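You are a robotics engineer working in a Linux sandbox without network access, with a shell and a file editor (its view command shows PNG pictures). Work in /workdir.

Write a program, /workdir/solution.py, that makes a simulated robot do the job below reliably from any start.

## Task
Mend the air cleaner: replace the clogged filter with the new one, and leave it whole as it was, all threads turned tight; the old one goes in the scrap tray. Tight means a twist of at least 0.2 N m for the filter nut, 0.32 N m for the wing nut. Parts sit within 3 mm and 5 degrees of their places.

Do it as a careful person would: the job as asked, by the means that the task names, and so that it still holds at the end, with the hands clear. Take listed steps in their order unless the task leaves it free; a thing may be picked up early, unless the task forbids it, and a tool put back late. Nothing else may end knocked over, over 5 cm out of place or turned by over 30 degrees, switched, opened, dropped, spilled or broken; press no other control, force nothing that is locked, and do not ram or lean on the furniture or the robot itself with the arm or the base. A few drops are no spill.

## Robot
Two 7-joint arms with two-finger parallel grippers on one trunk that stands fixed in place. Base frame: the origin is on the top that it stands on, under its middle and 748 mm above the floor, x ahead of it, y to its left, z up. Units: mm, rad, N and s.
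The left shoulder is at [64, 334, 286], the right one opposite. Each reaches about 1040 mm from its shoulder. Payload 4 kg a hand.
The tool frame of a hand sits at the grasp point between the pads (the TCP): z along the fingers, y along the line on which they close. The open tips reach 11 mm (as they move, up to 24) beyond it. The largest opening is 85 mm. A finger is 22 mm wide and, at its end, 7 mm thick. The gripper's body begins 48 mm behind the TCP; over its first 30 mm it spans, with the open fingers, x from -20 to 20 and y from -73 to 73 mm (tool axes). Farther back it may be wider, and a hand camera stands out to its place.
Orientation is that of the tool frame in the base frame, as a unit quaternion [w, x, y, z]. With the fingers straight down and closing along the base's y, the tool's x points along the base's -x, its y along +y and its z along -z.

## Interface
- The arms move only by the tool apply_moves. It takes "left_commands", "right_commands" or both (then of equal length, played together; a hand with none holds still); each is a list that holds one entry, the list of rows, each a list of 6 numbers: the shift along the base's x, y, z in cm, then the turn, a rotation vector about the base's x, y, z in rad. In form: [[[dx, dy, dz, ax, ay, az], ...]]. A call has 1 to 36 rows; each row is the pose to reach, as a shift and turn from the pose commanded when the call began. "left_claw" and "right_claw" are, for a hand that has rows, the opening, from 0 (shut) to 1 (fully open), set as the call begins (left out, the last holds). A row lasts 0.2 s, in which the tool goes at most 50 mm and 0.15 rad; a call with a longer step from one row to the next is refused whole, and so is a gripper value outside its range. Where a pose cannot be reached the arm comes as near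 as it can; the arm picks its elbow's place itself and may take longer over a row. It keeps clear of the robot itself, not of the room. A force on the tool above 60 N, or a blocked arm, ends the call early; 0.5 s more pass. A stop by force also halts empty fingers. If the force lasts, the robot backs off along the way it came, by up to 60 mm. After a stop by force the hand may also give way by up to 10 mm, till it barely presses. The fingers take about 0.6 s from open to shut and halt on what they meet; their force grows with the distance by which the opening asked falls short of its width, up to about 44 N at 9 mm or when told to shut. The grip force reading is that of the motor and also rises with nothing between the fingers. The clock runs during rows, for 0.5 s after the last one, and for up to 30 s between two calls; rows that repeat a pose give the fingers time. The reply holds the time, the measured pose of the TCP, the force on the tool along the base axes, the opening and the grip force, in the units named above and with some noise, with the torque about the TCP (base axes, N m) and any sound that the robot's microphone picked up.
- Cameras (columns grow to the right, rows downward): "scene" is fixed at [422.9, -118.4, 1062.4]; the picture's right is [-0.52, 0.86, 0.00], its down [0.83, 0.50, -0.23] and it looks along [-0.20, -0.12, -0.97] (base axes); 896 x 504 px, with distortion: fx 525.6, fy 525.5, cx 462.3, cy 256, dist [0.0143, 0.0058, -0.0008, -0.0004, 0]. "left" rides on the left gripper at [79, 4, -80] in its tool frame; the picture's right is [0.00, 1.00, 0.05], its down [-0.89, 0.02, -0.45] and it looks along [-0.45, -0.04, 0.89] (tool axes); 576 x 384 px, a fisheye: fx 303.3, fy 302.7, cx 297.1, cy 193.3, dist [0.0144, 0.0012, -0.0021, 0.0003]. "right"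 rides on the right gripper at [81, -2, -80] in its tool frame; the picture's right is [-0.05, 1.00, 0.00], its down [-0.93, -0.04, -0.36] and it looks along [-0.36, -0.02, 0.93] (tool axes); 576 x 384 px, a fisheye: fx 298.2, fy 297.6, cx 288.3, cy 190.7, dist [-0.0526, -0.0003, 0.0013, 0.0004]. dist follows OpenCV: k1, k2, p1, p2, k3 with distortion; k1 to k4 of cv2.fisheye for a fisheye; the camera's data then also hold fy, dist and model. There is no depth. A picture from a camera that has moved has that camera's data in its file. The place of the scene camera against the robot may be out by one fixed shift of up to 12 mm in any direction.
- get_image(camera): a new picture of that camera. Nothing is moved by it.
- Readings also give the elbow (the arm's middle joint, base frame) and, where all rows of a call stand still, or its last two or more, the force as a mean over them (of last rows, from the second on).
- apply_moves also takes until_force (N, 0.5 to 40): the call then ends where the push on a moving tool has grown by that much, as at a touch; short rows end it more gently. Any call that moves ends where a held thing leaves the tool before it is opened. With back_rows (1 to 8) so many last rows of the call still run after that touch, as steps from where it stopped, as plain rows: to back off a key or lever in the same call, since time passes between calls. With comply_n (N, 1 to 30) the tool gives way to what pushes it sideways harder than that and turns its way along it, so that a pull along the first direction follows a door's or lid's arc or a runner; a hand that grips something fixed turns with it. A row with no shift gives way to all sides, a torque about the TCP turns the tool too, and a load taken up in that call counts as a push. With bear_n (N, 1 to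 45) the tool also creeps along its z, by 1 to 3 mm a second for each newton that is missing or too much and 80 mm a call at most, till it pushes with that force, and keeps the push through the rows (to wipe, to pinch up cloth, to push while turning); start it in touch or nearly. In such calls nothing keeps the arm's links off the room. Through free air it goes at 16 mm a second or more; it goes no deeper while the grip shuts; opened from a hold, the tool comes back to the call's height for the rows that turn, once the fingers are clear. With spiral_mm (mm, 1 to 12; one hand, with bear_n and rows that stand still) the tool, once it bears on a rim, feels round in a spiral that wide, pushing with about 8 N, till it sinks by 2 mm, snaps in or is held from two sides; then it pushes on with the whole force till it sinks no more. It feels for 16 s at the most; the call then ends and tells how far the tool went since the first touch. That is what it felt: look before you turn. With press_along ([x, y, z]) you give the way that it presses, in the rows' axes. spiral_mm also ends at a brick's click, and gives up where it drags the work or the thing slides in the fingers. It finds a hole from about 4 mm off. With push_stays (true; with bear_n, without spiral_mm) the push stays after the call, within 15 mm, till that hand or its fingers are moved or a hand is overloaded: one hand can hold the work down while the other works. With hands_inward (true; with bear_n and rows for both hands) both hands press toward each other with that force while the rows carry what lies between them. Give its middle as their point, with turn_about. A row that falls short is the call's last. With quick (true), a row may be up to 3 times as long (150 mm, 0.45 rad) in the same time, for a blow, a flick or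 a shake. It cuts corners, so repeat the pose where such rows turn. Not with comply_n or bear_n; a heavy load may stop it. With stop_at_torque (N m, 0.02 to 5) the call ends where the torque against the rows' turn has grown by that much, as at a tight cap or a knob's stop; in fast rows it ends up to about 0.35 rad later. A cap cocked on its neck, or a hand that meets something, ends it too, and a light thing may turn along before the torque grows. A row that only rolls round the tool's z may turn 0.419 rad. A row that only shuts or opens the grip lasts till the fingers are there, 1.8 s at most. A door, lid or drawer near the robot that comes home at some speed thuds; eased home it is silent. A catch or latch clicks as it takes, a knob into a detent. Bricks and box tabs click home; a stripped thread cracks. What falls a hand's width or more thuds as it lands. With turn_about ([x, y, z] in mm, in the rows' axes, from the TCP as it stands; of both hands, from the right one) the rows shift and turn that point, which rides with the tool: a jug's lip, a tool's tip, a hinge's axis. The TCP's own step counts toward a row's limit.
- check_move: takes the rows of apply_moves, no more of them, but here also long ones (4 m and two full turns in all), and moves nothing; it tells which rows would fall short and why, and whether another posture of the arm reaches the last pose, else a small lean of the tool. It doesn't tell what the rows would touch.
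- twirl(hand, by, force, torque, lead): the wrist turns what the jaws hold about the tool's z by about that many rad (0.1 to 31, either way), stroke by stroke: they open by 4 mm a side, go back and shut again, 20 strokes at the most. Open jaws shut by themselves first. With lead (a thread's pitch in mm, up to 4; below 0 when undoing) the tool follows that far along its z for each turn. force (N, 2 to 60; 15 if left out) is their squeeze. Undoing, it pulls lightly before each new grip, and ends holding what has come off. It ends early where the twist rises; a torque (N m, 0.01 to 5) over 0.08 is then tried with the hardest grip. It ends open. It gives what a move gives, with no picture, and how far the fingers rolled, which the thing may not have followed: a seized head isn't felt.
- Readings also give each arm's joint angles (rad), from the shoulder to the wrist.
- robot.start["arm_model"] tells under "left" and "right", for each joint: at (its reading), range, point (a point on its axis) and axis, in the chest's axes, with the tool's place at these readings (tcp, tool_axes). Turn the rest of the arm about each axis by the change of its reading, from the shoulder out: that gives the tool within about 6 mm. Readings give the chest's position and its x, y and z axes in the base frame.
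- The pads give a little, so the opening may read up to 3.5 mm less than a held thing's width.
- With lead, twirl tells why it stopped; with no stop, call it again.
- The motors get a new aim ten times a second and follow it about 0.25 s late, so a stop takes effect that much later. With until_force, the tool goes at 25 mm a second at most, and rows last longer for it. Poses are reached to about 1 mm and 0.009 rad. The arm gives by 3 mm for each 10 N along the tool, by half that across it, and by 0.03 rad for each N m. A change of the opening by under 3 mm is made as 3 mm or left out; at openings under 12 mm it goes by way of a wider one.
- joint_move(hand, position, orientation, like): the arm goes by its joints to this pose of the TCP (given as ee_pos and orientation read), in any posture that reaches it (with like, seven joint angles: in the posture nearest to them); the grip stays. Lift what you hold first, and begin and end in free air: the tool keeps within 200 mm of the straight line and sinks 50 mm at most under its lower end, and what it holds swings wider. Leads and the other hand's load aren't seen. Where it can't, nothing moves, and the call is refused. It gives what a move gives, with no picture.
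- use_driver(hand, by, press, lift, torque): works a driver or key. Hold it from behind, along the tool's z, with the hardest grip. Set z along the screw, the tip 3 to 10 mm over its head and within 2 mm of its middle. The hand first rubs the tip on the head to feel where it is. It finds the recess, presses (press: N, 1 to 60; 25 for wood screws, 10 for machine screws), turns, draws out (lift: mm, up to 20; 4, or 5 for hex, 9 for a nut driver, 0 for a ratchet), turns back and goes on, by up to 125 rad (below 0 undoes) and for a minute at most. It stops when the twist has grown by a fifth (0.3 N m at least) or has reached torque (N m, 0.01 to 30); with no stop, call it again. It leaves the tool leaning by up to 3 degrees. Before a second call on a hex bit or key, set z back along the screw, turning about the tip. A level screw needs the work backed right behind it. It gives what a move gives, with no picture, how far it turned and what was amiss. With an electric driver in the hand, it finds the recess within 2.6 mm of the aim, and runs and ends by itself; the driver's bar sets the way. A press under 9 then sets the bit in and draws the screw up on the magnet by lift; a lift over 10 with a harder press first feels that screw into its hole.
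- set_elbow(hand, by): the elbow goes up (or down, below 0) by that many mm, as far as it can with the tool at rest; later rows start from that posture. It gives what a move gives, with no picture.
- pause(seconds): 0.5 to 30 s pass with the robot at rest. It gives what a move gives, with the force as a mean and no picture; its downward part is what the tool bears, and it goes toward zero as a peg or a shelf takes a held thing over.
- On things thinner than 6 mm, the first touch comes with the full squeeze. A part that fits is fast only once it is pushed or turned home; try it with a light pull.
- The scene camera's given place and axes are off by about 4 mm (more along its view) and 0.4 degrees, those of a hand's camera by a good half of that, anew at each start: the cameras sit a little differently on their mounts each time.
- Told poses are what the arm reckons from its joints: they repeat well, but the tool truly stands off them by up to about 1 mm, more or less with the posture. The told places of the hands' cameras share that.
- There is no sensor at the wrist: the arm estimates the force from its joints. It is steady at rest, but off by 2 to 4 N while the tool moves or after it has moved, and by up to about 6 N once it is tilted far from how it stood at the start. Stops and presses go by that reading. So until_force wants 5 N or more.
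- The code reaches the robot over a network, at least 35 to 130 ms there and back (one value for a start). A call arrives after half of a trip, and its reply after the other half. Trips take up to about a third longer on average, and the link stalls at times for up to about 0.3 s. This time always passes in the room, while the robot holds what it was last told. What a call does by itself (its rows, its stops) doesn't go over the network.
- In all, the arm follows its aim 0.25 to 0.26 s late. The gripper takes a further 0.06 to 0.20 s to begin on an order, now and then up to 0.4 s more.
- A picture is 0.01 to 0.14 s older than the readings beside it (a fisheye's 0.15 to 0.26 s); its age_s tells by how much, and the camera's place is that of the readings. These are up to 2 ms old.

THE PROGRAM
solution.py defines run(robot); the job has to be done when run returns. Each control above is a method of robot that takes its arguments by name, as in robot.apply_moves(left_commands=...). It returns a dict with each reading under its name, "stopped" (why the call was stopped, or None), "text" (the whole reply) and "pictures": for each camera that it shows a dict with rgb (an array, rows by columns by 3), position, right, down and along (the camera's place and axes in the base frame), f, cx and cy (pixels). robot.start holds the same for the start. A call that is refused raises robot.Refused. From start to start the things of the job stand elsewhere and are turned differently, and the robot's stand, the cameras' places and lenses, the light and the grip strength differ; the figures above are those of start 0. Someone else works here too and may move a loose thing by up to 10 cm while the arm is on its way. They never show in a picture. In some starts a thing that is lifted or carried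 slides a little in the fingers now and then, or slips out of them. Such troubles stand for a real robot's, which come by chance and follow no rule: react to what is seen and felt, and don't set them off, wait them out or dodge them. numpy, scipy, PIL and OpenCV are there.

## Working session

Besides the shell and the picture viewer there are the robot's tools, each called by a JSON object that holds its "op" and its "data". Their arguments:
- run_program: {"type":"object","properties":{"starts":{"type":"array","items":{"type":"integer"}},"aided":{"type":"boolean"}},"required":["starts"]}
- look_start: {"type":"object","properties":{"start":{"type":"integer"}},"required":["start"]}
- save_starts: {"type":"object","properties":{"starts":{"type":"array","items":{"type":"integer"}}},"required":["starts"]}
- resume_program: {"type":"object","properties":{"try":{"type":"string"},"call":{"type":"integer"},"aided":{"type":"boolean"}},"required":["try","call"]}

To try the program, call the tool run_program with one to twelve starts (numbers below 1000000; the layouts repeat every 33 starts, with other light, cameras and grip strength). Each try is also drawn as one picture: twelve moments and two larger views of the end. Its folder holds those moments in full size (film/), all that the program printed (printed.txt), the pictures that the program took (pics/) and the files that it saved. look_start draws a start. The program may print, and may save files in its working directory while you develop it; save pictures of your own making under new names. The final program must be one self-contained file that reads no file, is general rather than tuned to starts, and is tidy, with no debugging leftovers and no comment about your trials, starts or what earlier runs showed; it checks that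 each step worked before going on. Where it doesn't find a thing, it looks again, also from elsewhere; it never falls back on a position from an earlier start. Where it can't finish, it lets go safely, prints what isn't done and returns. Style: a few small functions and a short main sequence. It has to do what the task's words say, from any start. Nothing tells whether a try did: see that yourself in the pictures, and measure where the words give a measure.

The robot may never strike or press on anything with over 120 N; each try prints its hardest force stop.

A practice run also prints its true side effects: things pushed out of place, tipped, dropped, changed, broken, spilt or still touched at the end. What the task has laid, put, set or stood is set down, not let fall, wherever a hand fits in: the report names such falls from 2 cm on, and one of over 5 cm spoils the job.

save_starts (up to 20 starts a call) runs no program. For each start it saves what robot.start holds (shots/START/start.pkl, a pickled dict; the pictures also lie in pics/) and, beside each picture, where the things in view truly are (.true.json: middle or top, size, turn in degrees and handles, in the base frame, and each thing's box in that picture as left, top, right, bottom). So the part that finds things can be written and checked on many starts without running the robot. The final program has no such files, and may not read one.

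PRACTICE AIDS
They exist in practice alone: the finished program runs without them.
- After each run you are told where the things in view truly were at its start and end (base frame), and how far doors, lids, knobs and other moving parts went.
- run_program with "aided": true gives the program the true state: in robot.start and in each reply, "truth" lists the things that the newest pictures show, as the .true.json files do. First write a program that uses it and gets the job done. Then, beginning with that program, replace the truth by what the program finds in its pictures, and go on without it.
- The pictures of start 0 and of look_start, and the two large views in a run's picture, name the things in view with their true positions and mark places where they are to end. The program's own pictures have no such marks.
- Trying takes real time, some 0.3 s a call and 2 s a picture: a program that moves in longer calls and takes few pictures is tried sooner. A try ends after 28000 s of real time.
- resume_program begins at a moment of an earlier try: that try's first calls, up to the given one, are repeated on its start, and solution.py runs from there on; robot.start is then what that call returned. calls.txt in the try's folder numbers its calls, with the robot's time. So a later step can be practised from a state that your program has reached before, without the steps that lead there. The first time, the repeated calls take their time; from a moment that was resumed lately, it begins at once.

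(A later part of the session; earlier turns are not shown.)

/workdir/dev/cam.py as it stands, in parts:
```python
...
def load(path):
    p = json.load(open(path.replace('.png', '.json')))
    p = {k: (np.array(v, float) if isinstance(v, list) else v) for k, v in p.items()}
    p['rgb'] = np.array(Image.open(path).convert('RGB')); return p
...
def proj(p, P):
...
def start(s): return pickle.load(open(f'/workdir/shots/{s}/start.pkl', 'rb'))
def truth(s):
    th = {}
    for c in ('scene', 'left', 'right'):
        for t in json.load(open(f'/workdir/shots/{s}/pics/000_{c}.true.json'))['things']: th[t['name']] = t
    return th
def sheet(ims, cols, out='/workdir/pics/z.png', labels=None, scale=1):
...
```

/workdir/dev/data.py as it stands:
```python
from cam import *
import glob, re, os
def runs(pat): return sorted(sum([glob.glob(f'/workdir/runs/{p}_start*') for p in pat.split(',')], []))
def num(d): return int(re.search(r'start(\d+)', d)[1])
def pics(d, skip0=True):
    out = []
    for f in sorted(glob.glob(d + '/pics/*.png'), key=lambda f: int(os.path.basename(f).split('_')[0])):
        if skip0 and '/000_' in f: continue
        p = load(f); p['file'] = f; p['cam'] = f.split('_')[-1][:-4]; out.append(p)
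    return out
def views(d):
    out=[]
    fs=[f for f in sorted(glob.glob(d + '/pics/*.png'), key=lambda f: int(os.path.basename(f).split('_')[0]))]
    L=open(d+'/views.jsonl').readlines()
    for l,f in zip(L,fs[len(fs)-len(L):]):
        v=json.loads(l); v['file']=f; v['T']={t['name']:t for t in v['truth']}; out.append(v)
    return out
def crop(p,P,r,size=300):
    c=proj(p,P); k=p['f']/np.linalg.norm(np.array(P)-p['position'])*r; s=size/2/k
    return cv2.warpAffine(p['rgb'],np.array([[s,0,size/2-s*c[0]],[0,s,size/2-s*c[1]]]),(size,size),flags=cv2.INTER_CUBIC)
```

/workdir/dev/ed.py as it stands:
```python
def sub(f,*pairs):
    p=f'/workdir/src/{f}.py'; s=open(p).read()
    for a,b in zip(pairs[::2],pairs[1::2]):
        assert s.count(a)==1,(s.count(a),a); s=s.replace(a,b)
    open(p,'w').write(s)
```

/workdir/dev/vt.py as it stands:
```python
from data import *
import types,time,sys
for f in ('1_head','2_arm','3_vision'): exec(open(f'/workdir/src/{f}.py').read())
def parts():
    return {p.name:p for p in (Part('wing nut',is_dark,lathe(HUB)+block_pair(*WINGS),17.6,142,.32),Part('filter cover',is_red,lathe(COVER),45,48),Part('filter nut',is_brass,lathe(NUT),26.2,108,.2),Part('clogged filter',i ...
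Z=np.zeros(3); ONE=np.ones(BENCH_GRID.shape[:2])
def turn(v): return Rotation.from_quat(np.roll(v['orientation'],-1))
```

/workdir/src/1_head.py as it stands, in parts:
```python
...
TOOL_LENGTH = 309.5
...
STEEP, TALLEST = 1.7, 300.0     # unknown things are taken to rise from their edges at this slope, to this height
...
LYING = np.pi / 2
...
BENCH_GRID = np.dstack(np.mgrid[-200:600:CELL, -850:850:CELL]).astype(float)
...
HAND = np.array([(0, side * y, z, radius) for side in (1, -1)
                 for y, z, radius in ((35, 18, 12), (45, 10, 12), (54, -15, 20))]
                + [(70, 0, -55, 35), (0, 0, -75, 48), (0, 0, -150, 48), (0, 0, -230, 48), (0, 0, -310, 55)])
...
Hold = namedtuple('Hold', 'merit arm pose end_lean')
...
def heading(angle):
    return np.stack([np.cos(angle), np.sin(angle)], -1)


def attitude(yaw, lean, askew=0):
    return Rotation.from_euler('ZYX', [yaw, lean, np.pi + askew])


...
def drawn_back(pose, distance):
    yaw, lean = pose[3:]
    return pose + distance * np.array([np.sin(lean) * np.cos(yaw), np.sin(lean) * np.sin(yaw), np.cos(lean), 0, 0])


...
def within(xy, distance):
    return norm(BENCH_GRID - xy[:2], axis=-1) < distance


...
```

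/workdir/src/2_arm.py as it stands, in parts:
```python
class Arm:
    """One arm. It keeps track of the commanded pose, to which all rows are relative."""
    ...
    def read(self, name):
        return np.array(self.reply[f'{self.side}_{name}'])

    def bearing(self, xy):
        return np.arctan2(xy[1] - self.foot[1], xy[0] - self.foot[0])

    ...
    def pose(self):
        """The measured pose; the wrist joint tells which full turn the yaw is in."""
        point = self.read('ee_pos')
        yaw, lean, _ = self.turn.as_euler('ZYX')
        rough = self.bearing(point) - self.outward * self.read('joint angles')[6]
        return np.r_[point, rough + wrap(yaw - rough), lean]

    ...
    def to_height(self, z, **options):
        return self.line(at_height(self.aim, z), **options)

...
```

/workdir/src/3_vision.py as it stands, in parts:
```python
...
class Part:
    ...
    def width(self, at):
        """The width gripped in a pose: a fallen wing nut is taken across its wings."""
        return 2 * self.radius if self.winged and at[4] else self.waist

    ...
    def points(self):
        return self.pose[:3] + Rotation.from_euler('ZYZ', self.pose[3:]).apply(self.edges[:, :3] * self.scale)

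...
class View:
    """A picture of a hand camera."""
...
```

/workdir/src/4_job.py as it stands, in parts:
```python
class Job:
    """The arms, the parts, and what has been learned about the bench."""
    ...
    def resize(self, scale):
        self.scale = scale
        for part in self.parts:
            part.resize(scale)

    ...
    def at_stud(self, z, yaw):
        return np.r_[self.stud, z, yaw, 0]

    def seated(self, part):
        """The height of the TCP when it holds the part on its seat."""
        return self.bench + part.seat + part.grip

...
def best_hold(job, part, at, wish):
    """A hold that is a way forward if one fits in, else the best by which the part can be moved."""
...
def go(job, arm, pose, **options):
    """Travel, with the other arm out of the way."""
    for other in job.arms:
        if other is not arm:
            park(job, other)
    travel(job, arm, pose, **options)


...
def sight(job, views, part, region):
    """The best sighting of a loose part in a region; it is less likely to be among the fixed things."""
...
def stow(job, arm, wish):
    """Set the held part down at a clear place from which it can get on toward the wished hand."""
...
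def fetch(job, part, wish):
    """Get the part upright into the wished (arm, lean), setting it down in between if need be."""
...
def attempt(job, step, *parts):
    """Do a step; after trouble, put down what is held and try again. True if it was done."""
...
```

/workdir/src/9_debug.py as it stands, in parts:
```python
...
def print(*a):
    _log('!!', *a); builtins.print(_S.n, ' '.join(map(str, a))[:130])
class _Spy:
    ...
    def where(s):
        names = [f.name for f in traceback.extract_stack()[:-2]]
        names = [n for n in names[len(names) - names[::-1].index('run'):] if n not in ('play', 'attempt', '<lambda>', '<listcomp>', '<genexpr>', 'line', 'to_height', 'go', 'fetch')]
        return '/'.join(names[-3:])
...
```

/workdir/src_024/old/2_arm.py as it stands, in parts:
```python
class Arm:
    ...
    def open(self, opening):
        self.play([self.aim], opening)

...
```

```bash
cd /workdir/dev; python - <<'E'
from ed import sub
sub('4_job',"job.at_stud(job.cruise, arm.bearing(job.stud) / 2), opening=85)","job.at_stud(job.cruise, 0), opening=85)")
E
cat > plan2.py <<'E'
# offline: whole job's moves on cached maps, clearance to the true leaflet
from data import *
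import sys,types,time
for f in ('1_head','2_arm','3_vision','4_job'): exec(open(f'/workdir/src/{f}.py').read())
M=pickle.load(open('/workdir/dev/maps.pkl','rb'))
def mk(L):
    m=M[L]; job=Job(types.SimpleNamespace(start=start(L),Refused=KeyError)); T=truth(L); job.resize(T['filter cover']['size'][2]/94); job.bench=T['new filter']['foot_top_z'][0]
    job.bare,job.stud,job.new.pose,job.tray.pose=m['bare'].copy(),m['stud'],m['new'].copy(),m['tray'].copy(); job.new.pose[:3]=T['new filter']['centre']
    x = BENCH_GRID[..., 0]; job.beyond = x - np.maximum.accumulate(np.where(job.bare | (x < job.stud[0] + 90), x, x.min()))
    job.main=min(job.arms,key=lambda a:abs(norm(job.stud-a.foot)-470)); job.main.feel_top=lambda *a:job.bench
    return job
px=lambda xy:((np.array(xy)[...,:2]-BENCH_GRID[0,0])/5*1.15)[...,::-1].astype(np.int32)
def play(self,poses,**k):
    P=np.array([self.aim,*poses]); self.aim=np.array(poses[-1])
    cv2.polylines(im,[px(P)],False,(255,255,0) if self.load else (60,160,255) if self.side=='left' else (0,200,120))
    if self.load: top[0]=max(top[0],P[:,2].max()-self.load.grip-job.stud_tip)
    if LP is not None:
        for p in P:
            q=p[:3]+attitude(*p[3:]).apply(HAND[:,:3]); c=(cdist(q,LP).min(1)-HAND[:,3]).min()
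            if c<clear[0]: clear[:]=c,p.round(1),sys._getframe(2).f_code.co_name+'/'+sys._getframe(3).f_code.co_name
Arm.play=play; Arm.unwind=lambda s:None
Arm.count_reachable=lambda s,P:next((i for i,p in enumerate(P) if not 235<norm(drawn_back(p,TOOL_LENGTH)[:3]-[*s.foot,286])<725),len(P))
def set_down(job,arm,pose,landing):
    go(job,arm,pose); arm.play([pose,drawn_back(pose,45)]); arm.load.pose=landing; draw(arm.load,pose); arm.load=None
def grab(job,part,hold):
    a=hold.arm; a.play([hold.pose]); a.load=part; a.hold=hold; part.on_stud=False; a.cargo=attitude(*hold.pose[3:]).inv().apply(part.points()-hold.pose[:3]); a.reply=dict(a.reply); a.reply[a.side+'_grip_width']=part.width(part.pose); return a
def take_off(job,part):
    go(job,job.main,job.at_stud(job.cruise,0))
    part.pose=np.r_[job.stud,job.bench+part.seat+part.height/2,np.pi/2,0,0]; a=grab(job,part,Hold(0,job.main,job.at_stud(job.seated(part),0),0)); a.to_height(job.stud_tip + part.grip + 12); return a
def pick(job,part,wish):
    if part.on_stud: return take_off(job,part)
    h=best_hold(job,part,part.pose,wish); draw(part,h.pose); out.append(f'{part.name[:3]}:{h.arm.side[0]}{h.pose[4]:.1f}/{h.merit:.0f}'); go(job,h.arm,h.pose,hover=45); return grab(job,part,h)
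COL={'wing nut':(255,0,255),'filter cover':(255,0,0),'filter nut':(255,255,0),'clogged filter':(120,70,30),'new filter':(255,130,0),'scrap tray':(0,0,200)}
def draw(part,pose): cv2.circle(im,tuple(px(pose).tolist()),int(part.radius/5*1.15),COL[part.name],-1)
Arm.look=lambda s:None; find_tray=lambda *a:True
if __name__=='__main__':
  ims=[];lab=[]
  for L in (map(int,sys.argv[1:]) if sys.argv[1:] else sorted(M)):
    t0=time.time(); job=mk(L); m=job.main; out=[]; clear=[999]; top=[0]; l=truth(L).get('leaflet'); LP=None
    im=cv2.resize(np.dstack([job.bare*90]*3).astype(np.uint8),None,fx=1.15,fy=1.15)
    if l:
        a=np.radians(l['yaw']); u,v=heading(a)*l['size'][0]/2,heading(a+np.pi/2)*l['size'][1]/2; c=np.array(l['centre'][:2]); h=l['size'][2]
        LP=np.array([[*c+s*u-v+t*v*1.45,job.bench+t*h] for s in np.linspace(-1,1,40) for t in np.linspace(0,1,30)]+[[*c+s*u+v-t*v*.55,job.bench+t*h] for s in np.linspace(-1,1,40) for t in np.linspace(0,1,10)])
        cv2.polylines(im,[px([c+u+v,c+u-v,c-u-v,c-u+v])],True,(255,0,0))
    job.arms[0].aim=np.array([200,700,400,1.2,0]); job.arms[0].parked=True; job.arms[1].aim=np.array([300,-130,400,0,0.])
    draw(job.tray,job.tray.pose); draw(job.cover,job.stud)
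    def back(job,part):
        fetch(job,part,(m,0)); go(job,m,job.at_stud(job.seated(part),0)); m.load=None; part.on_stud=True
    ok=all(attempt(job,*s) for s in [(feel_bench,)]+[(put_aside,p) for p in job.parts[:3]]+[(scrap,job.old)]+[(back,p) for p in (job.new,job.nut,job.cover,job.wing_nut)])
    print(L,ok,m.side[0],*out,'| high',round(top[0]),'clear',round(clear[0]),*(clear[1:] if clear[0]<40 else []),f'{time.time()-t0:.0f}s')
    ims.append(im[::-1,::-1].copy()); lab.append(f'L{L}')
  sheet(ims,4,labels=lab)
E
python plan2.py
```

```text
0 True l clo:r0.0/35 new:r0.2/39 new:l0.0/39 fil:l0.0/24 fil:l0.0/42 win:l0.0/39 | high 57 clear 999 9s
1 True l clo:r0.2/39 new:l0.6/36 new:l0.0/41 fil:l0.0/27 fil:l0.0/42 win:l0.0/42 | high 12 clear 23 [345.  240.   55.2   0.1   0. ] pick/fetch 7s
2 True l new:r0.0/42 new:l0.0/42 fil:l0.0/38 fil:l0.0/41 win:l0.0/41 | high 12 clear 21 [351.2 239.4 202.4  -0.4   0. ] go/pick 5s
3 True r clo:l0.0/42 new:r-0.6/23 new:r0.0/42 fil:r0.0/42 fil:r0.0/42 win:r0.0/41 | high 12 clear 18 [362.8 294.6 218.7  -0.9   0. ] go/pick 7s
4 True r clo:l0.0/42 new:r0.0/40 fil:r0.0/37 fil:r0.0/42 win:r0.0/42 | high 12 clear 22 [363.9 310.  241.   -0.    0. ] go/pick 6s
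5 True r clo:l0.0/42 new:l0.4/25 new:r0.0/42 fil:r0.0/25 fil:r0.0/42 win:r0.0/33 | high 52 clear -4 [365.  330.4 256.   -0.1   0. ] go/pick 8s
7 True r new:r0.0/40 fil:r0.0/41 fil:r0.0/42 win:r0.0/42 | high 12 clear 51 7s
9 True l clo:r0.0/42 new:r0.0/41 new:l0.0/42 fil:l0.0/42 fil:l0.0/42 win:l0.0/41 | high 12 clear 999 6s
11 True l clo:r0.0/42 new:l0.0/25 fil:l0.0/41 fil:l0.0/42 win:l0.0/42 | high 12 clear 999 5s
12 True l clo:r0.0/42 new:l0.0/41 fil:l0.0/28 fil:l0.0/37 win:l0.0/41 | high 12 clear 999 5s
13 True r clo:l0.4/38 new:l0.0/42 new:r0.0/42 fil:r0.0/35 fil:r0.0/42 win:r0.0/42 | high 12 clear 999 5s
16 True r clo:l0.0/42 new:r0.0/42 fil:r0.0/40 fil:r0.0/42 win:r0.0/42 | high 12 clear 999 5s
17 True r clo:l0.0/42 new:r-0.2/40 new:r0.0/42 fil:r0.0/37 fil:r0.0/42 win:r0.0/42 | high 12 clear 15 [ 312.8 -162.7  185.5    0.1    0. ] go/back 6s
18 True r clo:l0.2/40 new:r0.0/42 fil:r0.0/40 fil:r0.0/42 win:r0.0/42 | high 12 clear 999 5s
21 True r clo:r-0.4/38 new:r0.6/36 new:r0.0/42 fil:r0.0/40 fil:r0.0/42 win:r0.0/42 | high 12 clear 999 6s
22 True l clo:l-0.4/26 new:r0.0/42 new:l0.0/42 fil:l0.0/29 fil:l0.0/42 win:l0.0/39 | high 170 clear -6 [303.4 162.  255.    0.    0. ] go/pick 9s
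23 True r new:l0.4/38 new:r0.0/42 fil:r0.0/25 fil:r0.0/42 win:r0.0/33 | high 90 clear 20 [195.  315.   22.    1.2   0. ] stow/put_aside 5s
27 True r clo:l0.0/42 new:l0.4/38 new:r0.0/41 fil:r0.0/29 fil:r0.0/42 win:r0.0/37 | high 24 clear 8 [180.  150.   25.    0.7   0. ] pick/fetch 6s
30 True l clo:l-0.2/35 new:r0.0/41 new:l0.0/42 fil:l0.0/36 fil:l0.0/42 win:l0.0/38 | high 12 clear 5 [ 380.  -326.4  248.     0.     0. ] go/overlook 6s
31 True r clo:l0.0/42 new:r0.0/41 fil:r0.0/41 fil:r0.0/42 win:r0.0/42 | high 12 clear 26 [345.  -45.   19.    1.2   0. ] stow/put_aside 5s
```

```bash
cd /workdir/dev; cp ../pics/z.png ../pics/plan.png; python - <<'E'
from vt import *
ims=[]
for r,L in (('024_start154',22),('024_start149',17)):
    l=truth(L)['leaflet']; a=np.radians(l['yaw']); u,v=heading(a)*l['size'][0]/2,heading(a+np.pi/2)*l['size'][1]/2; c=np.array(l['centre'][:2]); h=l['size'][2]; b=l['foot_top_z'][0]
    for p in [p for p in pics('/workdir/runs/'+r,False) if p['cam']!='scene'][:4]:
        im=p['rgb'].copy()
        for s in (-1,1):
            for P,col in [([*c+s*u-v,b],(0,255,0)),([*c+s*u+v,b],(0,255,0))]+[([*c+s*u-v+k*v,b+h],(255,0,255)) for k in (1,1.25,1.5,1.75,2)]:
                cv2.circle(im,tuple(proj(p,P).astype(int).tolist()),3,col,-1)
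        ims.append(im)
sheet(ims,3,scale=.85)
E
```

```text
(no output)
```

View /workdir/pics/z.png

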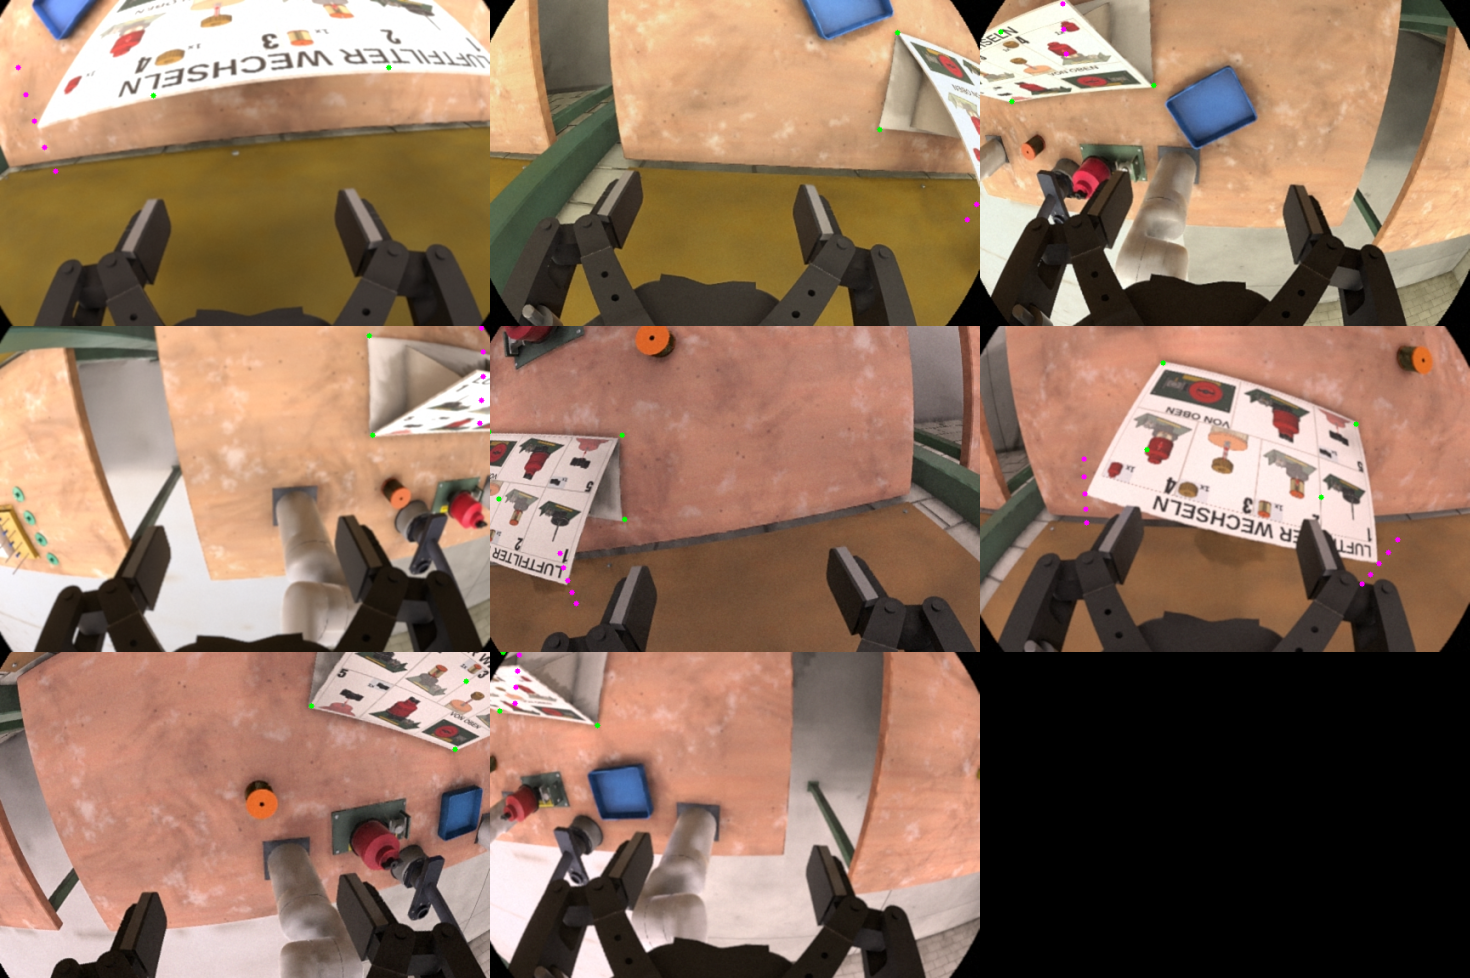

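View /workdir/pics/plan.png

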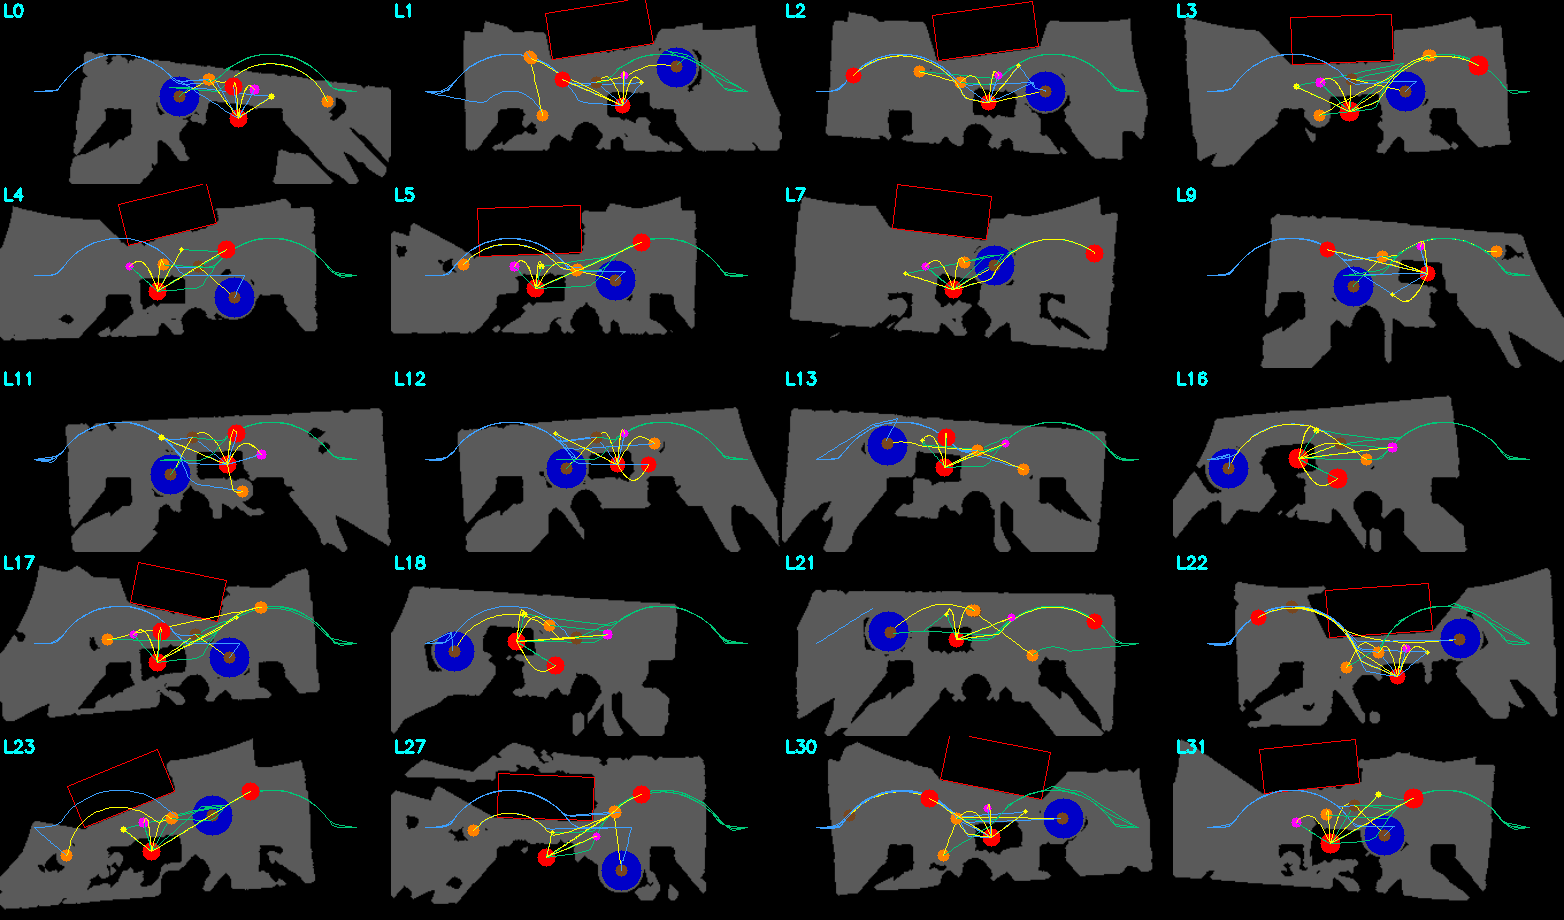

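```bash
cd /workdir/dev; python - <<'E'
from ed import sub
sub('1_head',"STEEP, TALLEST = 1.7, 300.0 ","STEEP, TALLEST = 1.9, 315.0 ")
sub('4_job',"[0.2, 0.04]","[0.2, 0.06]","def stow(job, arm, wish):","def stow(job, arm, wish, spare_relay=True):","spare_relay=arm is wish[0]","spare_relay",
"        stow(job, arm, wish)\n","        stow(job, arm, wish, spare_relay=False)\n")
E
cat > ev2.py <<'E'
from plan2 import *
cases=pickle.load(open('cases.pkl','rb'))
def prep(c):
    job=mk(c['L']); job.bench=c['m'][0]; job.resize(c['m'][1]); job.stud=np.array(c['m'][2:]); W=[]
    for f,e in c['views']: w=View(load(f)); w.eye=e; W.append(w)
    for p in job.parts+[job.tray]:
        t=c['T'].get(p.name)
        if t: p.pose=np.r_[t['centre'],np.radians(t['yaw']),LYING*(t['tilt']>45),0]; p.on_stud=norm(p.pose[:2]-job.stud)<10
    return job,W
import collections; S=collections.defaultdict(list)
for c in cases:
    if len(c['views'])<2: continue
    job,W=prep(c)
    for p in job.parts:
        if p.name not in c['now'] or (p.on_stud and not (p is job.nut and c['r'].endswith('149') and c['n']==180)) or p.pose[2]>125: continue
        true=p.pose.copy()
        if norm(true[:2]-c['ee'][:2])>260: continue
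        s=sight(job,W,p,within(np.array(c['ee']),320)); ok=norm(s.pose[:2]-true[:2])<8 and s.pose[4]==true[4]
        S[p.name].append(round(float(s.merit),2))
        if not ok: print(c['r'],c['n'],p.name,true.round(),round(s.merit,2),round(s.score,2),s.pose.round())
for k in S: print(k,sorted(S[k]))
E
python plan2.py | cut -c1-200 & python ev2.py; wait
```

```text
0 True l clo:r0.0/34 new:r0.2/39 new:l0.0/39 fil:l0.0/24 fil:l0.0/42 win:l0.0/35 | high 72 clear 999 7s
1 True l clo:r0.2/39 new:l0.6/36 new:l0.0/42 fil:l0.0/27 fil:l0.0/42 win:l0.0/42 | high 12 clear 32 [337.5 204.4 202.2  -0.3   0. ] park/go 6s
2 True l new:r0.0/42 new:l0.0/42 fil:l0.0/38 fil:l0.0/42 win:l0.0/41 | high 12 clear 32 [355.6 256.  202.4  -1.    0. ] go/pick 5s
3 True r clo:l0.0/42 new:r-0.4/21 new:r0.0/42 fil:r0.0/42 fil:r0.0/42 win:r0.0/41 | high 12 clear 29 [363.4 301.1 245.5  -0.9   0. ] go/pick 6s
4 True r clo:l0.0/42 new:r0.0/40 fil:r0.0/38 fil:r0.0/42 win:r0.0/41 | high 12 clear 27 [362.4 292.4 233.5  -1.    0. ] go/pick 5s
5 True r clo:l0.0/42 new:l0.4/25 new:r0.0/42 fil:r0.0/41 fil:r0.0/41 win:r0.0/33 | high 76 clear 10 [364.6 336.3 271.   -0.    0. ] park/go 7s
7 True r new:r0.0/40 fil:r0.0/42 fil:r0.0/42 win:r0.0/42 | high 12 clear 51 5s
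9 True l clo:r0.0/42 new:r0.0/41 new:l0.0/42 fil:l0.0/42 fil:l0.0/42 win:l0.0/41 | high 12 clear 999 7s
11 True l clo:r0.0/42 new:l0.0/25 fil:l0.0/41 fil:l0.0/42 win:l0.0/42 | high 12 clear 999 6s
12 True l clo:r0.0/42 new:l0.0/41 fil:l0.0/28 fil:l0.0/37 win:l0.0/41 | high 12 clear 999 6s
13 True r clo:l0.4/34 new:l0.0/42 new:r0.0/42 fil:r0.0/37 fil:r0.0/42 win:r0.0/41 | high 12 clear 999 6s
16 True r clo:l0.0/42 new:r0.0/42 fil:r0.0/40 fil:r0.0/42 win:r0.0/41 | high 12 clear 999 6s
17 True r clo:l0.0/42 new:r-0.2/40 new:r0.0/42 fil:r0.0/37 fil:r0.0/42 win:r0.0/42 | high 12 clear 27 [ 303.4 -159.2  176.5   -1.2    0. ] go/back 6s
18 True r clo:l0.2/40 new:r0.0/42 fil:r0.0/40 fil:r0.0/41 win:r0.0/42 | high 12 clear 999 5s
21 True r clo:r-0.4/34 new:r0.6/36 new:r0.0/42 fil:r0.0/40 fil:r0.0/42 win:r0.0/41 | high 12 clear 999 5s
22 True l clo:l-0.4/35 new:r0.0/42 new:l0.0/42 fil:l0.0/29 fil:l0.0/42 win:l0.0/36 | high 185 clear 15 [298.  155.5 276.3   0.    0. ] go/take_off 7s
23 True r new:l0.4/38 new:r0.0/42 fil:r0.0/24 fil:r0.0/42 win:r0.0/30 | high 119 clear 30 [225.  225.   22.    2.7   0. ] stow/put_aside 5s
27 True r clo:l0.0/42 new:l0.4/37 new:r0.0/41 fil:r0.0/26 fil:r0.0/42 win:r0.0/37 | high 52 clear 11 [180.  150.   25.    0.9   0. ] pick/fetch 6s
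30 True l clo:l-0.2/36 new:r0.0/41 new:l0.0/42 fil:l0.0/31 fil:l0.0/42 win:l0.0/36 | high 12 clear 17 [ 380.  -326.4  263.     0.     0. ] go/overlook 5s
31 True r clo:l0.0/42 new:r0.0/41 fil:r0.0/40 fil:r0.0/42 win:r0.0/42 | high 12 clear 37 [364.4 310.5 221.8  -0.    0. ] go/pick 5s
018_start116 527 wing nut [240.   0.   9.   1.   0.   0.] 0.76 0.35 [344. 224.   7.   6.   2.  -0.]
024_start149 233 filter nut [ 137. -149.   69.   -1.    0.    0.] 0.32 0.32 [ 103. -160.   10.    0.    0.    0.]
024_start149 233 clogged filter [ 138. -148.   32.   -2.    0.    0.] 0.65 0.37 [ 125. -154.   30.    2.    2.    0.]
024_start149 271 new filter [108. 474.  28.   3.   0.   0.] 0.59 0.22 [285. 643.  26.   0.   2.   0.]
filter cover [0.47, 0.83, 0.85, 1.14, 1.14, 1.14, 1.14, 1.15, 1.15, 1.17, 1.18, 1.19, 1.2, 1.2, 1.21, 1.24, 1.26]
new filter [0.46, 0.59, 1.16, 1.16, 1.21, 1.21, 1.23, 1.24, 1.29]
clogged filter [0.65, 0.71, 0.74, 0.74, 0.77, 0.95, 1.08, 1.11, 1.11, 1.12, 1.13, 1.18, 1.19, 1.21, 1.25, 1.27, 1.28, 1.3, 1.32, 1.34, 1.34]
wing nut [0.56, 0.67, 0.71, 0.71, 0.72, 0.72, 0.75, 0.75, 0.76, 0.76, 0.76, 0.8, 0.81, 0.82, 0.85, 0.85, 0.86, 0.9]
filter nut [0.32, 0.64, 0.83, 0.87, 0.91, 0.91, 0.93, 0.94, 0.96, 1.0, 1.0, 1.02, 1.07, 1.08, 1.08, 1.11, 1.22, 1.23, 1.23, 1.24, 1.25, 1.26, 1.26, 1.27, 1.28, 1.29, 1.3, 1.31, 1.34, 1.37, 1.37]
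```

```bash
cd /workdir && ls && ls dev runs | head -150 && wc -l src/*
```

```text
dev
pics
runs
shots
solution.py
src
src_024
start0
dev:
L.sh
base.py
build.py
cam.py
cases.pkl
data.py
ed.py
ev.py
ev2.py
exp_tight.txt
last.py
lint.py
maps.pkl
mk.py
mkset.py
motion1.py
plan.py
plan2.py
res.pkl
t1.py
t10.py
t11.py
t12.py
t13.py
t2.py
t3.py
t4.py
t5.py
t6.py
t7.py
t8.py
t9.py
vt.py

runs:
002_start1
004_start15
005_start15
006_start15
007_start15
008_start15
009_start15
010_start15
011_start33
011_start38
011_start44
011_start49
011_start55
011_start60
012_start66
012_start67
012_start68
012_start69
012_start70
012_start71
012_start75
012_start78
012_start82
012_start84
012_start89
012_start93
013_start106
013_start112
013_start116
013_start120
013_start129
013_start130
014_start120
015_start129
016_start106
017_start106
018_start106
018_start112
018_start116
018_start120
018_start129
018_start130
019_start106
020_start106
021_start106
022_start106
023_start120
024_start132
024_start135
024_start141
024_start143
024_start144
024_start145
024_start148
024_start149
024_start150
024_start153
024_start154
024_start162
025_start143
    120 src/1_head.py
    165 src/2_arm.py
    229 src/3_vision.py
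    572 src/4_job.py
     61 src/9_debug.py
      0 src/old
   1147 totalwc: src/old: Is a directory
```

```bash
cd /workdir && cat src/1_head.py src/2_arm.py
```

```text
"""Replace the air cleaner's clogged filter.

Units are mm, rad, N and N m. The pose of a hand is [x, y, z, yaw, lean]: the yaw is the heading of
the tool's x, the lean a turn about the line on which the fingers close. The pose of a part is
[x, y, z, yaw, tilt, roll]: its middle, the heading and angle of its tilt, and a turn about its axis.
"""
import re
from collections import namedtuple
from itertools import product

import cv2
import numpy as np
from numpy.linalg import norm
from scipy import ndimage
from scipy.spatial.distance import cdist
from scipy.spatial.transform import Rotation

TRIES = 8
STROKES = 36
PITCH = 1.0
STUD_HEIGHT = 151.5
TOOL_LENGTH = 309.5
SHOULDER_HEIGHT = 286.0
ROBOT_HEIGHT = 600.0
CRAMPED = 295.0                 # with the wrist nearer to the arm's foot, the shoulder may turn over
TRAY_FLOOR = 4.0
STEEP, TALLEST = 1.9, 315.0     # unknown things are taken to rise from their edges at this slope, to this height
THREAD = 8.0                    # how far above its seat a nut meets the thread
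LYING = np.pi / 2
LEANS = (0, 0.2, -0.2, 0.4, -0.4, 0.6, -0.6)
TURN_OVER = (0.6, -0.92)        # leans at which a fallen part is taken and set down again
TWISTS = np.linspace(-1.8, 1.8, 19)
LOOKOUTS = np.array([(x, y) for x in (200, 340) for y in (-560, -280, 0, 280, 560)])

CELL = 5
BENCH_GRID = np.dstack(np.mgrid[-200:600:CELL, -850:850:CELL]).astype(float)
BENCH_MIDDLE = (abs(BENCH_GRID - [140, 0]) < [150, 500]).all(-1)

# The robot's trunk as upright cylinders (x, y, radius, top); the open hand with its camera as
# discs in the tool frame (x, y, z, radius).
TRUNK = [(0, 0, 55, 130), (55, 0, 35, 130), (-25, 0, 35, ROBOT_HEIGHT)]
HAND = np.array([(0, side * y, z, radius) for side in (1, -1)
                 for y, z, radius in ((35, 18, 12), (45, 10, 12), (54, -15, 20))]
                + [(70, 0, -55, 35), (0, 0, -75, 48), (0, 0, -150, 48), (0, 0, -230, 48), (0, 0, -310, 55)])

# Outlines (radius, z) at nominal size, from the lower hole round the outside to the upper one.
COVER = [(38, 0), (41, 0), (41, 62.8), (23.5, 75), (22.4, 94), (4, 94)]
FILTER = [(13, 0), (28, 0), (28, 5), (28, 55), (28, 60), (4.6, 60)]
NUT = [(4.6, 0), (7.5, 0), (7.5, 3.5), (13.1, 3.5), (13.1, 16), (4.6, 16)]
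HUB = [(4.8, 0), (8.8, 0), (8.8, 16.4), (3.5, 16.4)]
TRAY = [(88, 0), (88, 36)]

# Pairs of blocks: half thickness, inner and outer distance from the axis, bottom, top.
WINGS = (3.1, 9, 21.8, 3.5, 20)
OPEN_PADS = (10.8, 42.6, 49.3, 0, 35.5)

# A way to hold a part: how good it is, the hand's pose, and the lean at which to set the part down.
Hold = namedtuple('Hold', 'merit arm pose end_lean')

# A part in pictures: how likely it is all in all, the share of its edges that show, and its pose.
Sighting = namedtuple('Sighting', 'merit score pose')


class Trouble(Exception):
    """A step did not work."""


def likeliest(choices):
    return max(choices, key=lambda choice: choice.merit)


def wrap(angle, period=2 * np.pi):
    return (angle + period / 2) % period - period / 2


def heading(angle):
    return np.stack([np.cos(angle), np.sin(angle)], -1)


def attitude(yaw, lean, askew=0):
    return Rotation.from_euler('ZYX', [yaw, lean, np.pi + askew])


def at_height(pose, z):
    return np.r_[pose[:2], z, pose[3:]]


def drawn_back(pose, distance):
    yaw, lean = pose[3:]
    return pose + distance * np.array([np.sin(lean) * np.cos(yaw), np.sin(lean) * np.sin(yaw), np.cos(lean), 0, 0])


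def alike(pose, other, yaw):
    return (abs(pose - other) < [12, 12, 12, yaw, 0.1]).all()


def tip_depth(opening, lean=0):
    """How far the fingertips reach below the TCP."""
    return (24 - (opening - 10) ** 2 / 440) * np.cos(lean) + 11 * abs(np.sin(lean))


def opening_for(width):
    return float(np.clip(width + 26, 56, 85))


def within(xy, distance):
    return norm(BENCH_GRID - xy[:2], axis=-1) < distance


def value_at(cells, poses):
    """What a map over BENCH_GRID holds at the places of the poses."""
    return ndimage.map_coordinates(cells, ((poses[:, :2] - BENCH_GRID[0, 0]) / CELL).T, order=0, mode='nearest')


def spaced(path, step, rate=0.14):
    """Poses along a path after its first, at most a step and a turn of rate apart."""
    ways = np.diff(path, axis=0)
    clock = np.r_[0, np.cumsum(np.maximum(norm(ways[:, :3], axis=1) / step, norm(ways[:, 3:], axis=1) / rate))]
    ticks = np.linspace(0, clock[-1], int(clock[-1]) + 2)[1:]
    return list(np.transpose([np.interp(ticks, clock, column) for column in np.transpose(path)]))
class Arm:
    """One arm. It keeps track of the commanded pose, to which all rows are relative."""

    def __init__(self, robot, side):
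        self.robot, self.side, self.reply = robot, side, robot.start
        self.foot = np.array(robot.start['arm_model'][side]['point'][0][:2])
        self.outward = np.sign(self.foot[1])
        self.camera_errors = []  # tool frame
        self.load = None         # the part in the fingers
        self.cargo = None        # points of that part, tool frame
        self.hold = None         # how it was taken
        self.barred = []         # poses to which no way was found
        self.parked = False
        self.sync()

    def read(self, name):
        return np.array(self.reply[f'{self.side}_{name}'])

    def bearing(self, xy):
        return np.arctan2(xy[1] - self.foot[1], xy[0] - self.foot[0])

    @property
    def turn(self):
        return Rotation.from_quat(np.roll(self.read('orientation'), -1))

    @property
    def pose(self):
        """The measured pose; the wrist joint tells which full turn the yaw is in."""
        point = self.read('ee_pos')
        yaw, lean, _ = self.turn.as_euler('ZYX')
        rough = self.bearing(point) - self.outward * self.read('joint angles')[6]
        return np.r_[point, rough + wrap(yaw - rough), lean]

    def sync(self):
        self.aim, self.askew = self.pose, wrap(self.turn.as_euler('ZYX')[2] - np.pi)

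    def reaches(self, pose):
        stretch = norm(drawn_back(pose, TOOL_LENGTH)[:3] - [*self.foot, SHOULDER_HEIGHT])
        return 255 < stretch < 710 and not any(alike(pose, barred, 0.3) for barred in self.barred)

    def rows(self, poses):
        rows, askew, back = [], self.askew, attitude(*self.aim[3:], self.askew).inv()
        for pose in poses:
            askew -= np.clip(askew, -0.04, 0.04)
            turn = (attitude(*pose[3:], askew) * back).as_rotvec()
            if abs(turn[2] - (pose[3] - self.aim[3])) > np.pi:
                turn *= 1 - 2 * np.pi / norm(turn)
            rows.append(np.r_[(pose[:3] - self.aim[:3]) / 10, turn].tolist())
        return {f'{self.side}_commands': [rows]}

    def count_reachable(self, poses):
        """How many of the poses the arm can go through, one after the other."""
        short = re.search(r'row (\d+)', self.robot.check_move(**self.rows(poses))['text'])
        return int(short[1]) - 1 if short else len(poses)

    def play(self, poses, opening=None, **options):
        """Go through the poses. True if a touch or a twist that was asked for ended the move."""
        if len(poses) > 36:
            return self.play(poses[:36], opening, **options) or self.play(poses[36:], **options)
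        if opening is not None:
            options[f'{self.side}_claw'] = opening / 85
            self.load = None
        width = self.read('grip_width')
        self.reply = self.robot.apply_moves(**self.rows(poses), **options)
        self.aim, self.askew = np.array(poses[-1]), 0
        stop = self.reply['stopped'] or ('out of reach' if 'out of reach' in self.reply['text'] else '')
        if "row's line" in stop:
            self.aim[2] = self.pose[2]
        elif stop or 'bear_n' in options:
            self.sync()
        if self.load and ('left the tool' in stop or self.read('grip_width') < width - 10):
            part = self.load
            part.pose[:2], part.lost = self.aim[:2], not part.on_stud
            self.play([self.aim], opening=opening_for(width))
            raise Trouble(f'the {part.name} slipped out of the hand')
        if stop and 'asked' not in stop and 'spiral_mm' not in options:
            raise Trouble(f'the {self.side} arm stopped: {stop}')
        return bool(stop)

    def line(self, pose, step=20, rate=0.14, wait=0, **options):
        return self.play([self.aim] * wait + spaced([self.aim, pose], step, rate), **options)

    def to_height(self, z, **options):
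        return self.line(at_height(self.aim, z), **options)

    def touch(self, z):
        """Feel the way to a height. True if something was met."""
        return self.to_height(z, step=max(4, abs(z - self.aim[2]) / 30), until_force=7)

    def align(self, pose, **options):
        """Come to rest in free air, then move over the pose with what error was left taken out."""
        self.play([self.aim], **options)
        self.sync()
        self.line(at_height(pose, self.aim[2]))

    def routes(self, pose):
        """Paths to a pose, round the arm's foot, straight or bent; the hand turns all along, first, last, or both."""
        ends = np.array([self.aim, pose])
        radius = min(*norm(ends[:, :2] - self.foot, axis=1), CRAMPED + 10)
        upright = np.c_[self.bearing(ends.T), [0, 0]]
        attitudes = [ends[:, 3:], ends[[1, 1], 3:], ends[[0, 0], 3:], upright, 0 * upright]
        for bend, on_the_way in product((0, -70, 70), attitudes):
            path = np.linspace(*np.c_[ends[:, :3], on_the_way], 24)
            x, y = path[1:-1, :2].T
            least = self.foot[0] + np.sqrt(np.maximum(radius ** 2 - (y - self.foot[1]) ** 2, 0))
            x[:] = np.maximum(x + bend * np.sin(np.linspace(0.15, 3, 22)), least)
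            yield np.r_[np.linspace(self.aim, path[0], 5), path[1:-1], np.linspace(path[-1], pose, 5)]

    def unwind(self):
        """If the shoulder has turned over backwards, bring it round again, high above the bench."""
        joints = self.read('joint angles')
        if joints[1] < 0 and abs(joints[2]) > 1.6:
            self.to_height(max(self.aim[2], 340))
            yaw = 0.9 * np.sign(self.bearing(self.aim))
            self.reply = self.robot.joint_move(
                hand=self.side, position=np.r_[self.foot + 320 * heading(yaw), 380].tolist(),
                orientation=np.roll(attitude(yaw, 0).as_quat(), 1).tolist(),
                like=[float(-self.outward * yaw), 0.02, 0, 1.6, 0, 1.5, 0])
            self.sync()

    def grasp(self, part):
        self.play([self.aim], opening=0)
        if not -6 < self.read('grip_width') - part.width(part.pose) < 12:
            self.release()
            raise Trouble(f'the fingers did not get the {part.name}')
        self.load = part

    def carry(self, hold):
        """From now on the load goes with the hand."""
        self.hold, self.load.on_stud = hold, False
        self.cargo = self.turn.inv().apply(self.load.points() - self.pose[:3])

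    def regrasp(self, part, pose):
        """Open, turn back to a pose, and take hold of the part again."""
        self.line(pose, rate=0.35, wait=2, opening=opening_for(part.waist))
        self.grasp(part)

    def release(self):
        """Open the fingers and draw the hand back."""
        self.play([self.aim], opening=opening_for(self.read('grip_width')))
        self.line(drawn_back(self.aim, 45))

    def feel_top(self, expected, margin):
        """The height of the surface under the fingertips."""
        depth = tip_depth(self.read('grip_width'))
        self.to_height(expected + depth + margin)
        if not self.touch(expected + depth - margin):
            raise Trouble('nothing was felt where a surface should be')
        top = self.pose[2] - depth
        self.to_height(self.aim[2] + 30)
        return top

    def load_is_free(self):
        """Pull lightly at the held nut, to feel whether a thread holds it."""
        before = self.pose[2]
        self.to_height(before + 4)
        return self.pose[2] > before + 2.5

    def look(self):
        """Open the hand and take a picture; the finger pads in it show where the camera truly sits."""
        self.play([self.aim], opening=85)
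        view = View(self.robot.get_image(camera=self.side)['pictures'][self.side])
        self.camera_errors.append(self.turn.inv().apply(camera_error(view, self.pose)))
        view.eye -= self.turn.apply(np.median(self.camera_errors, 0))
        return view
```

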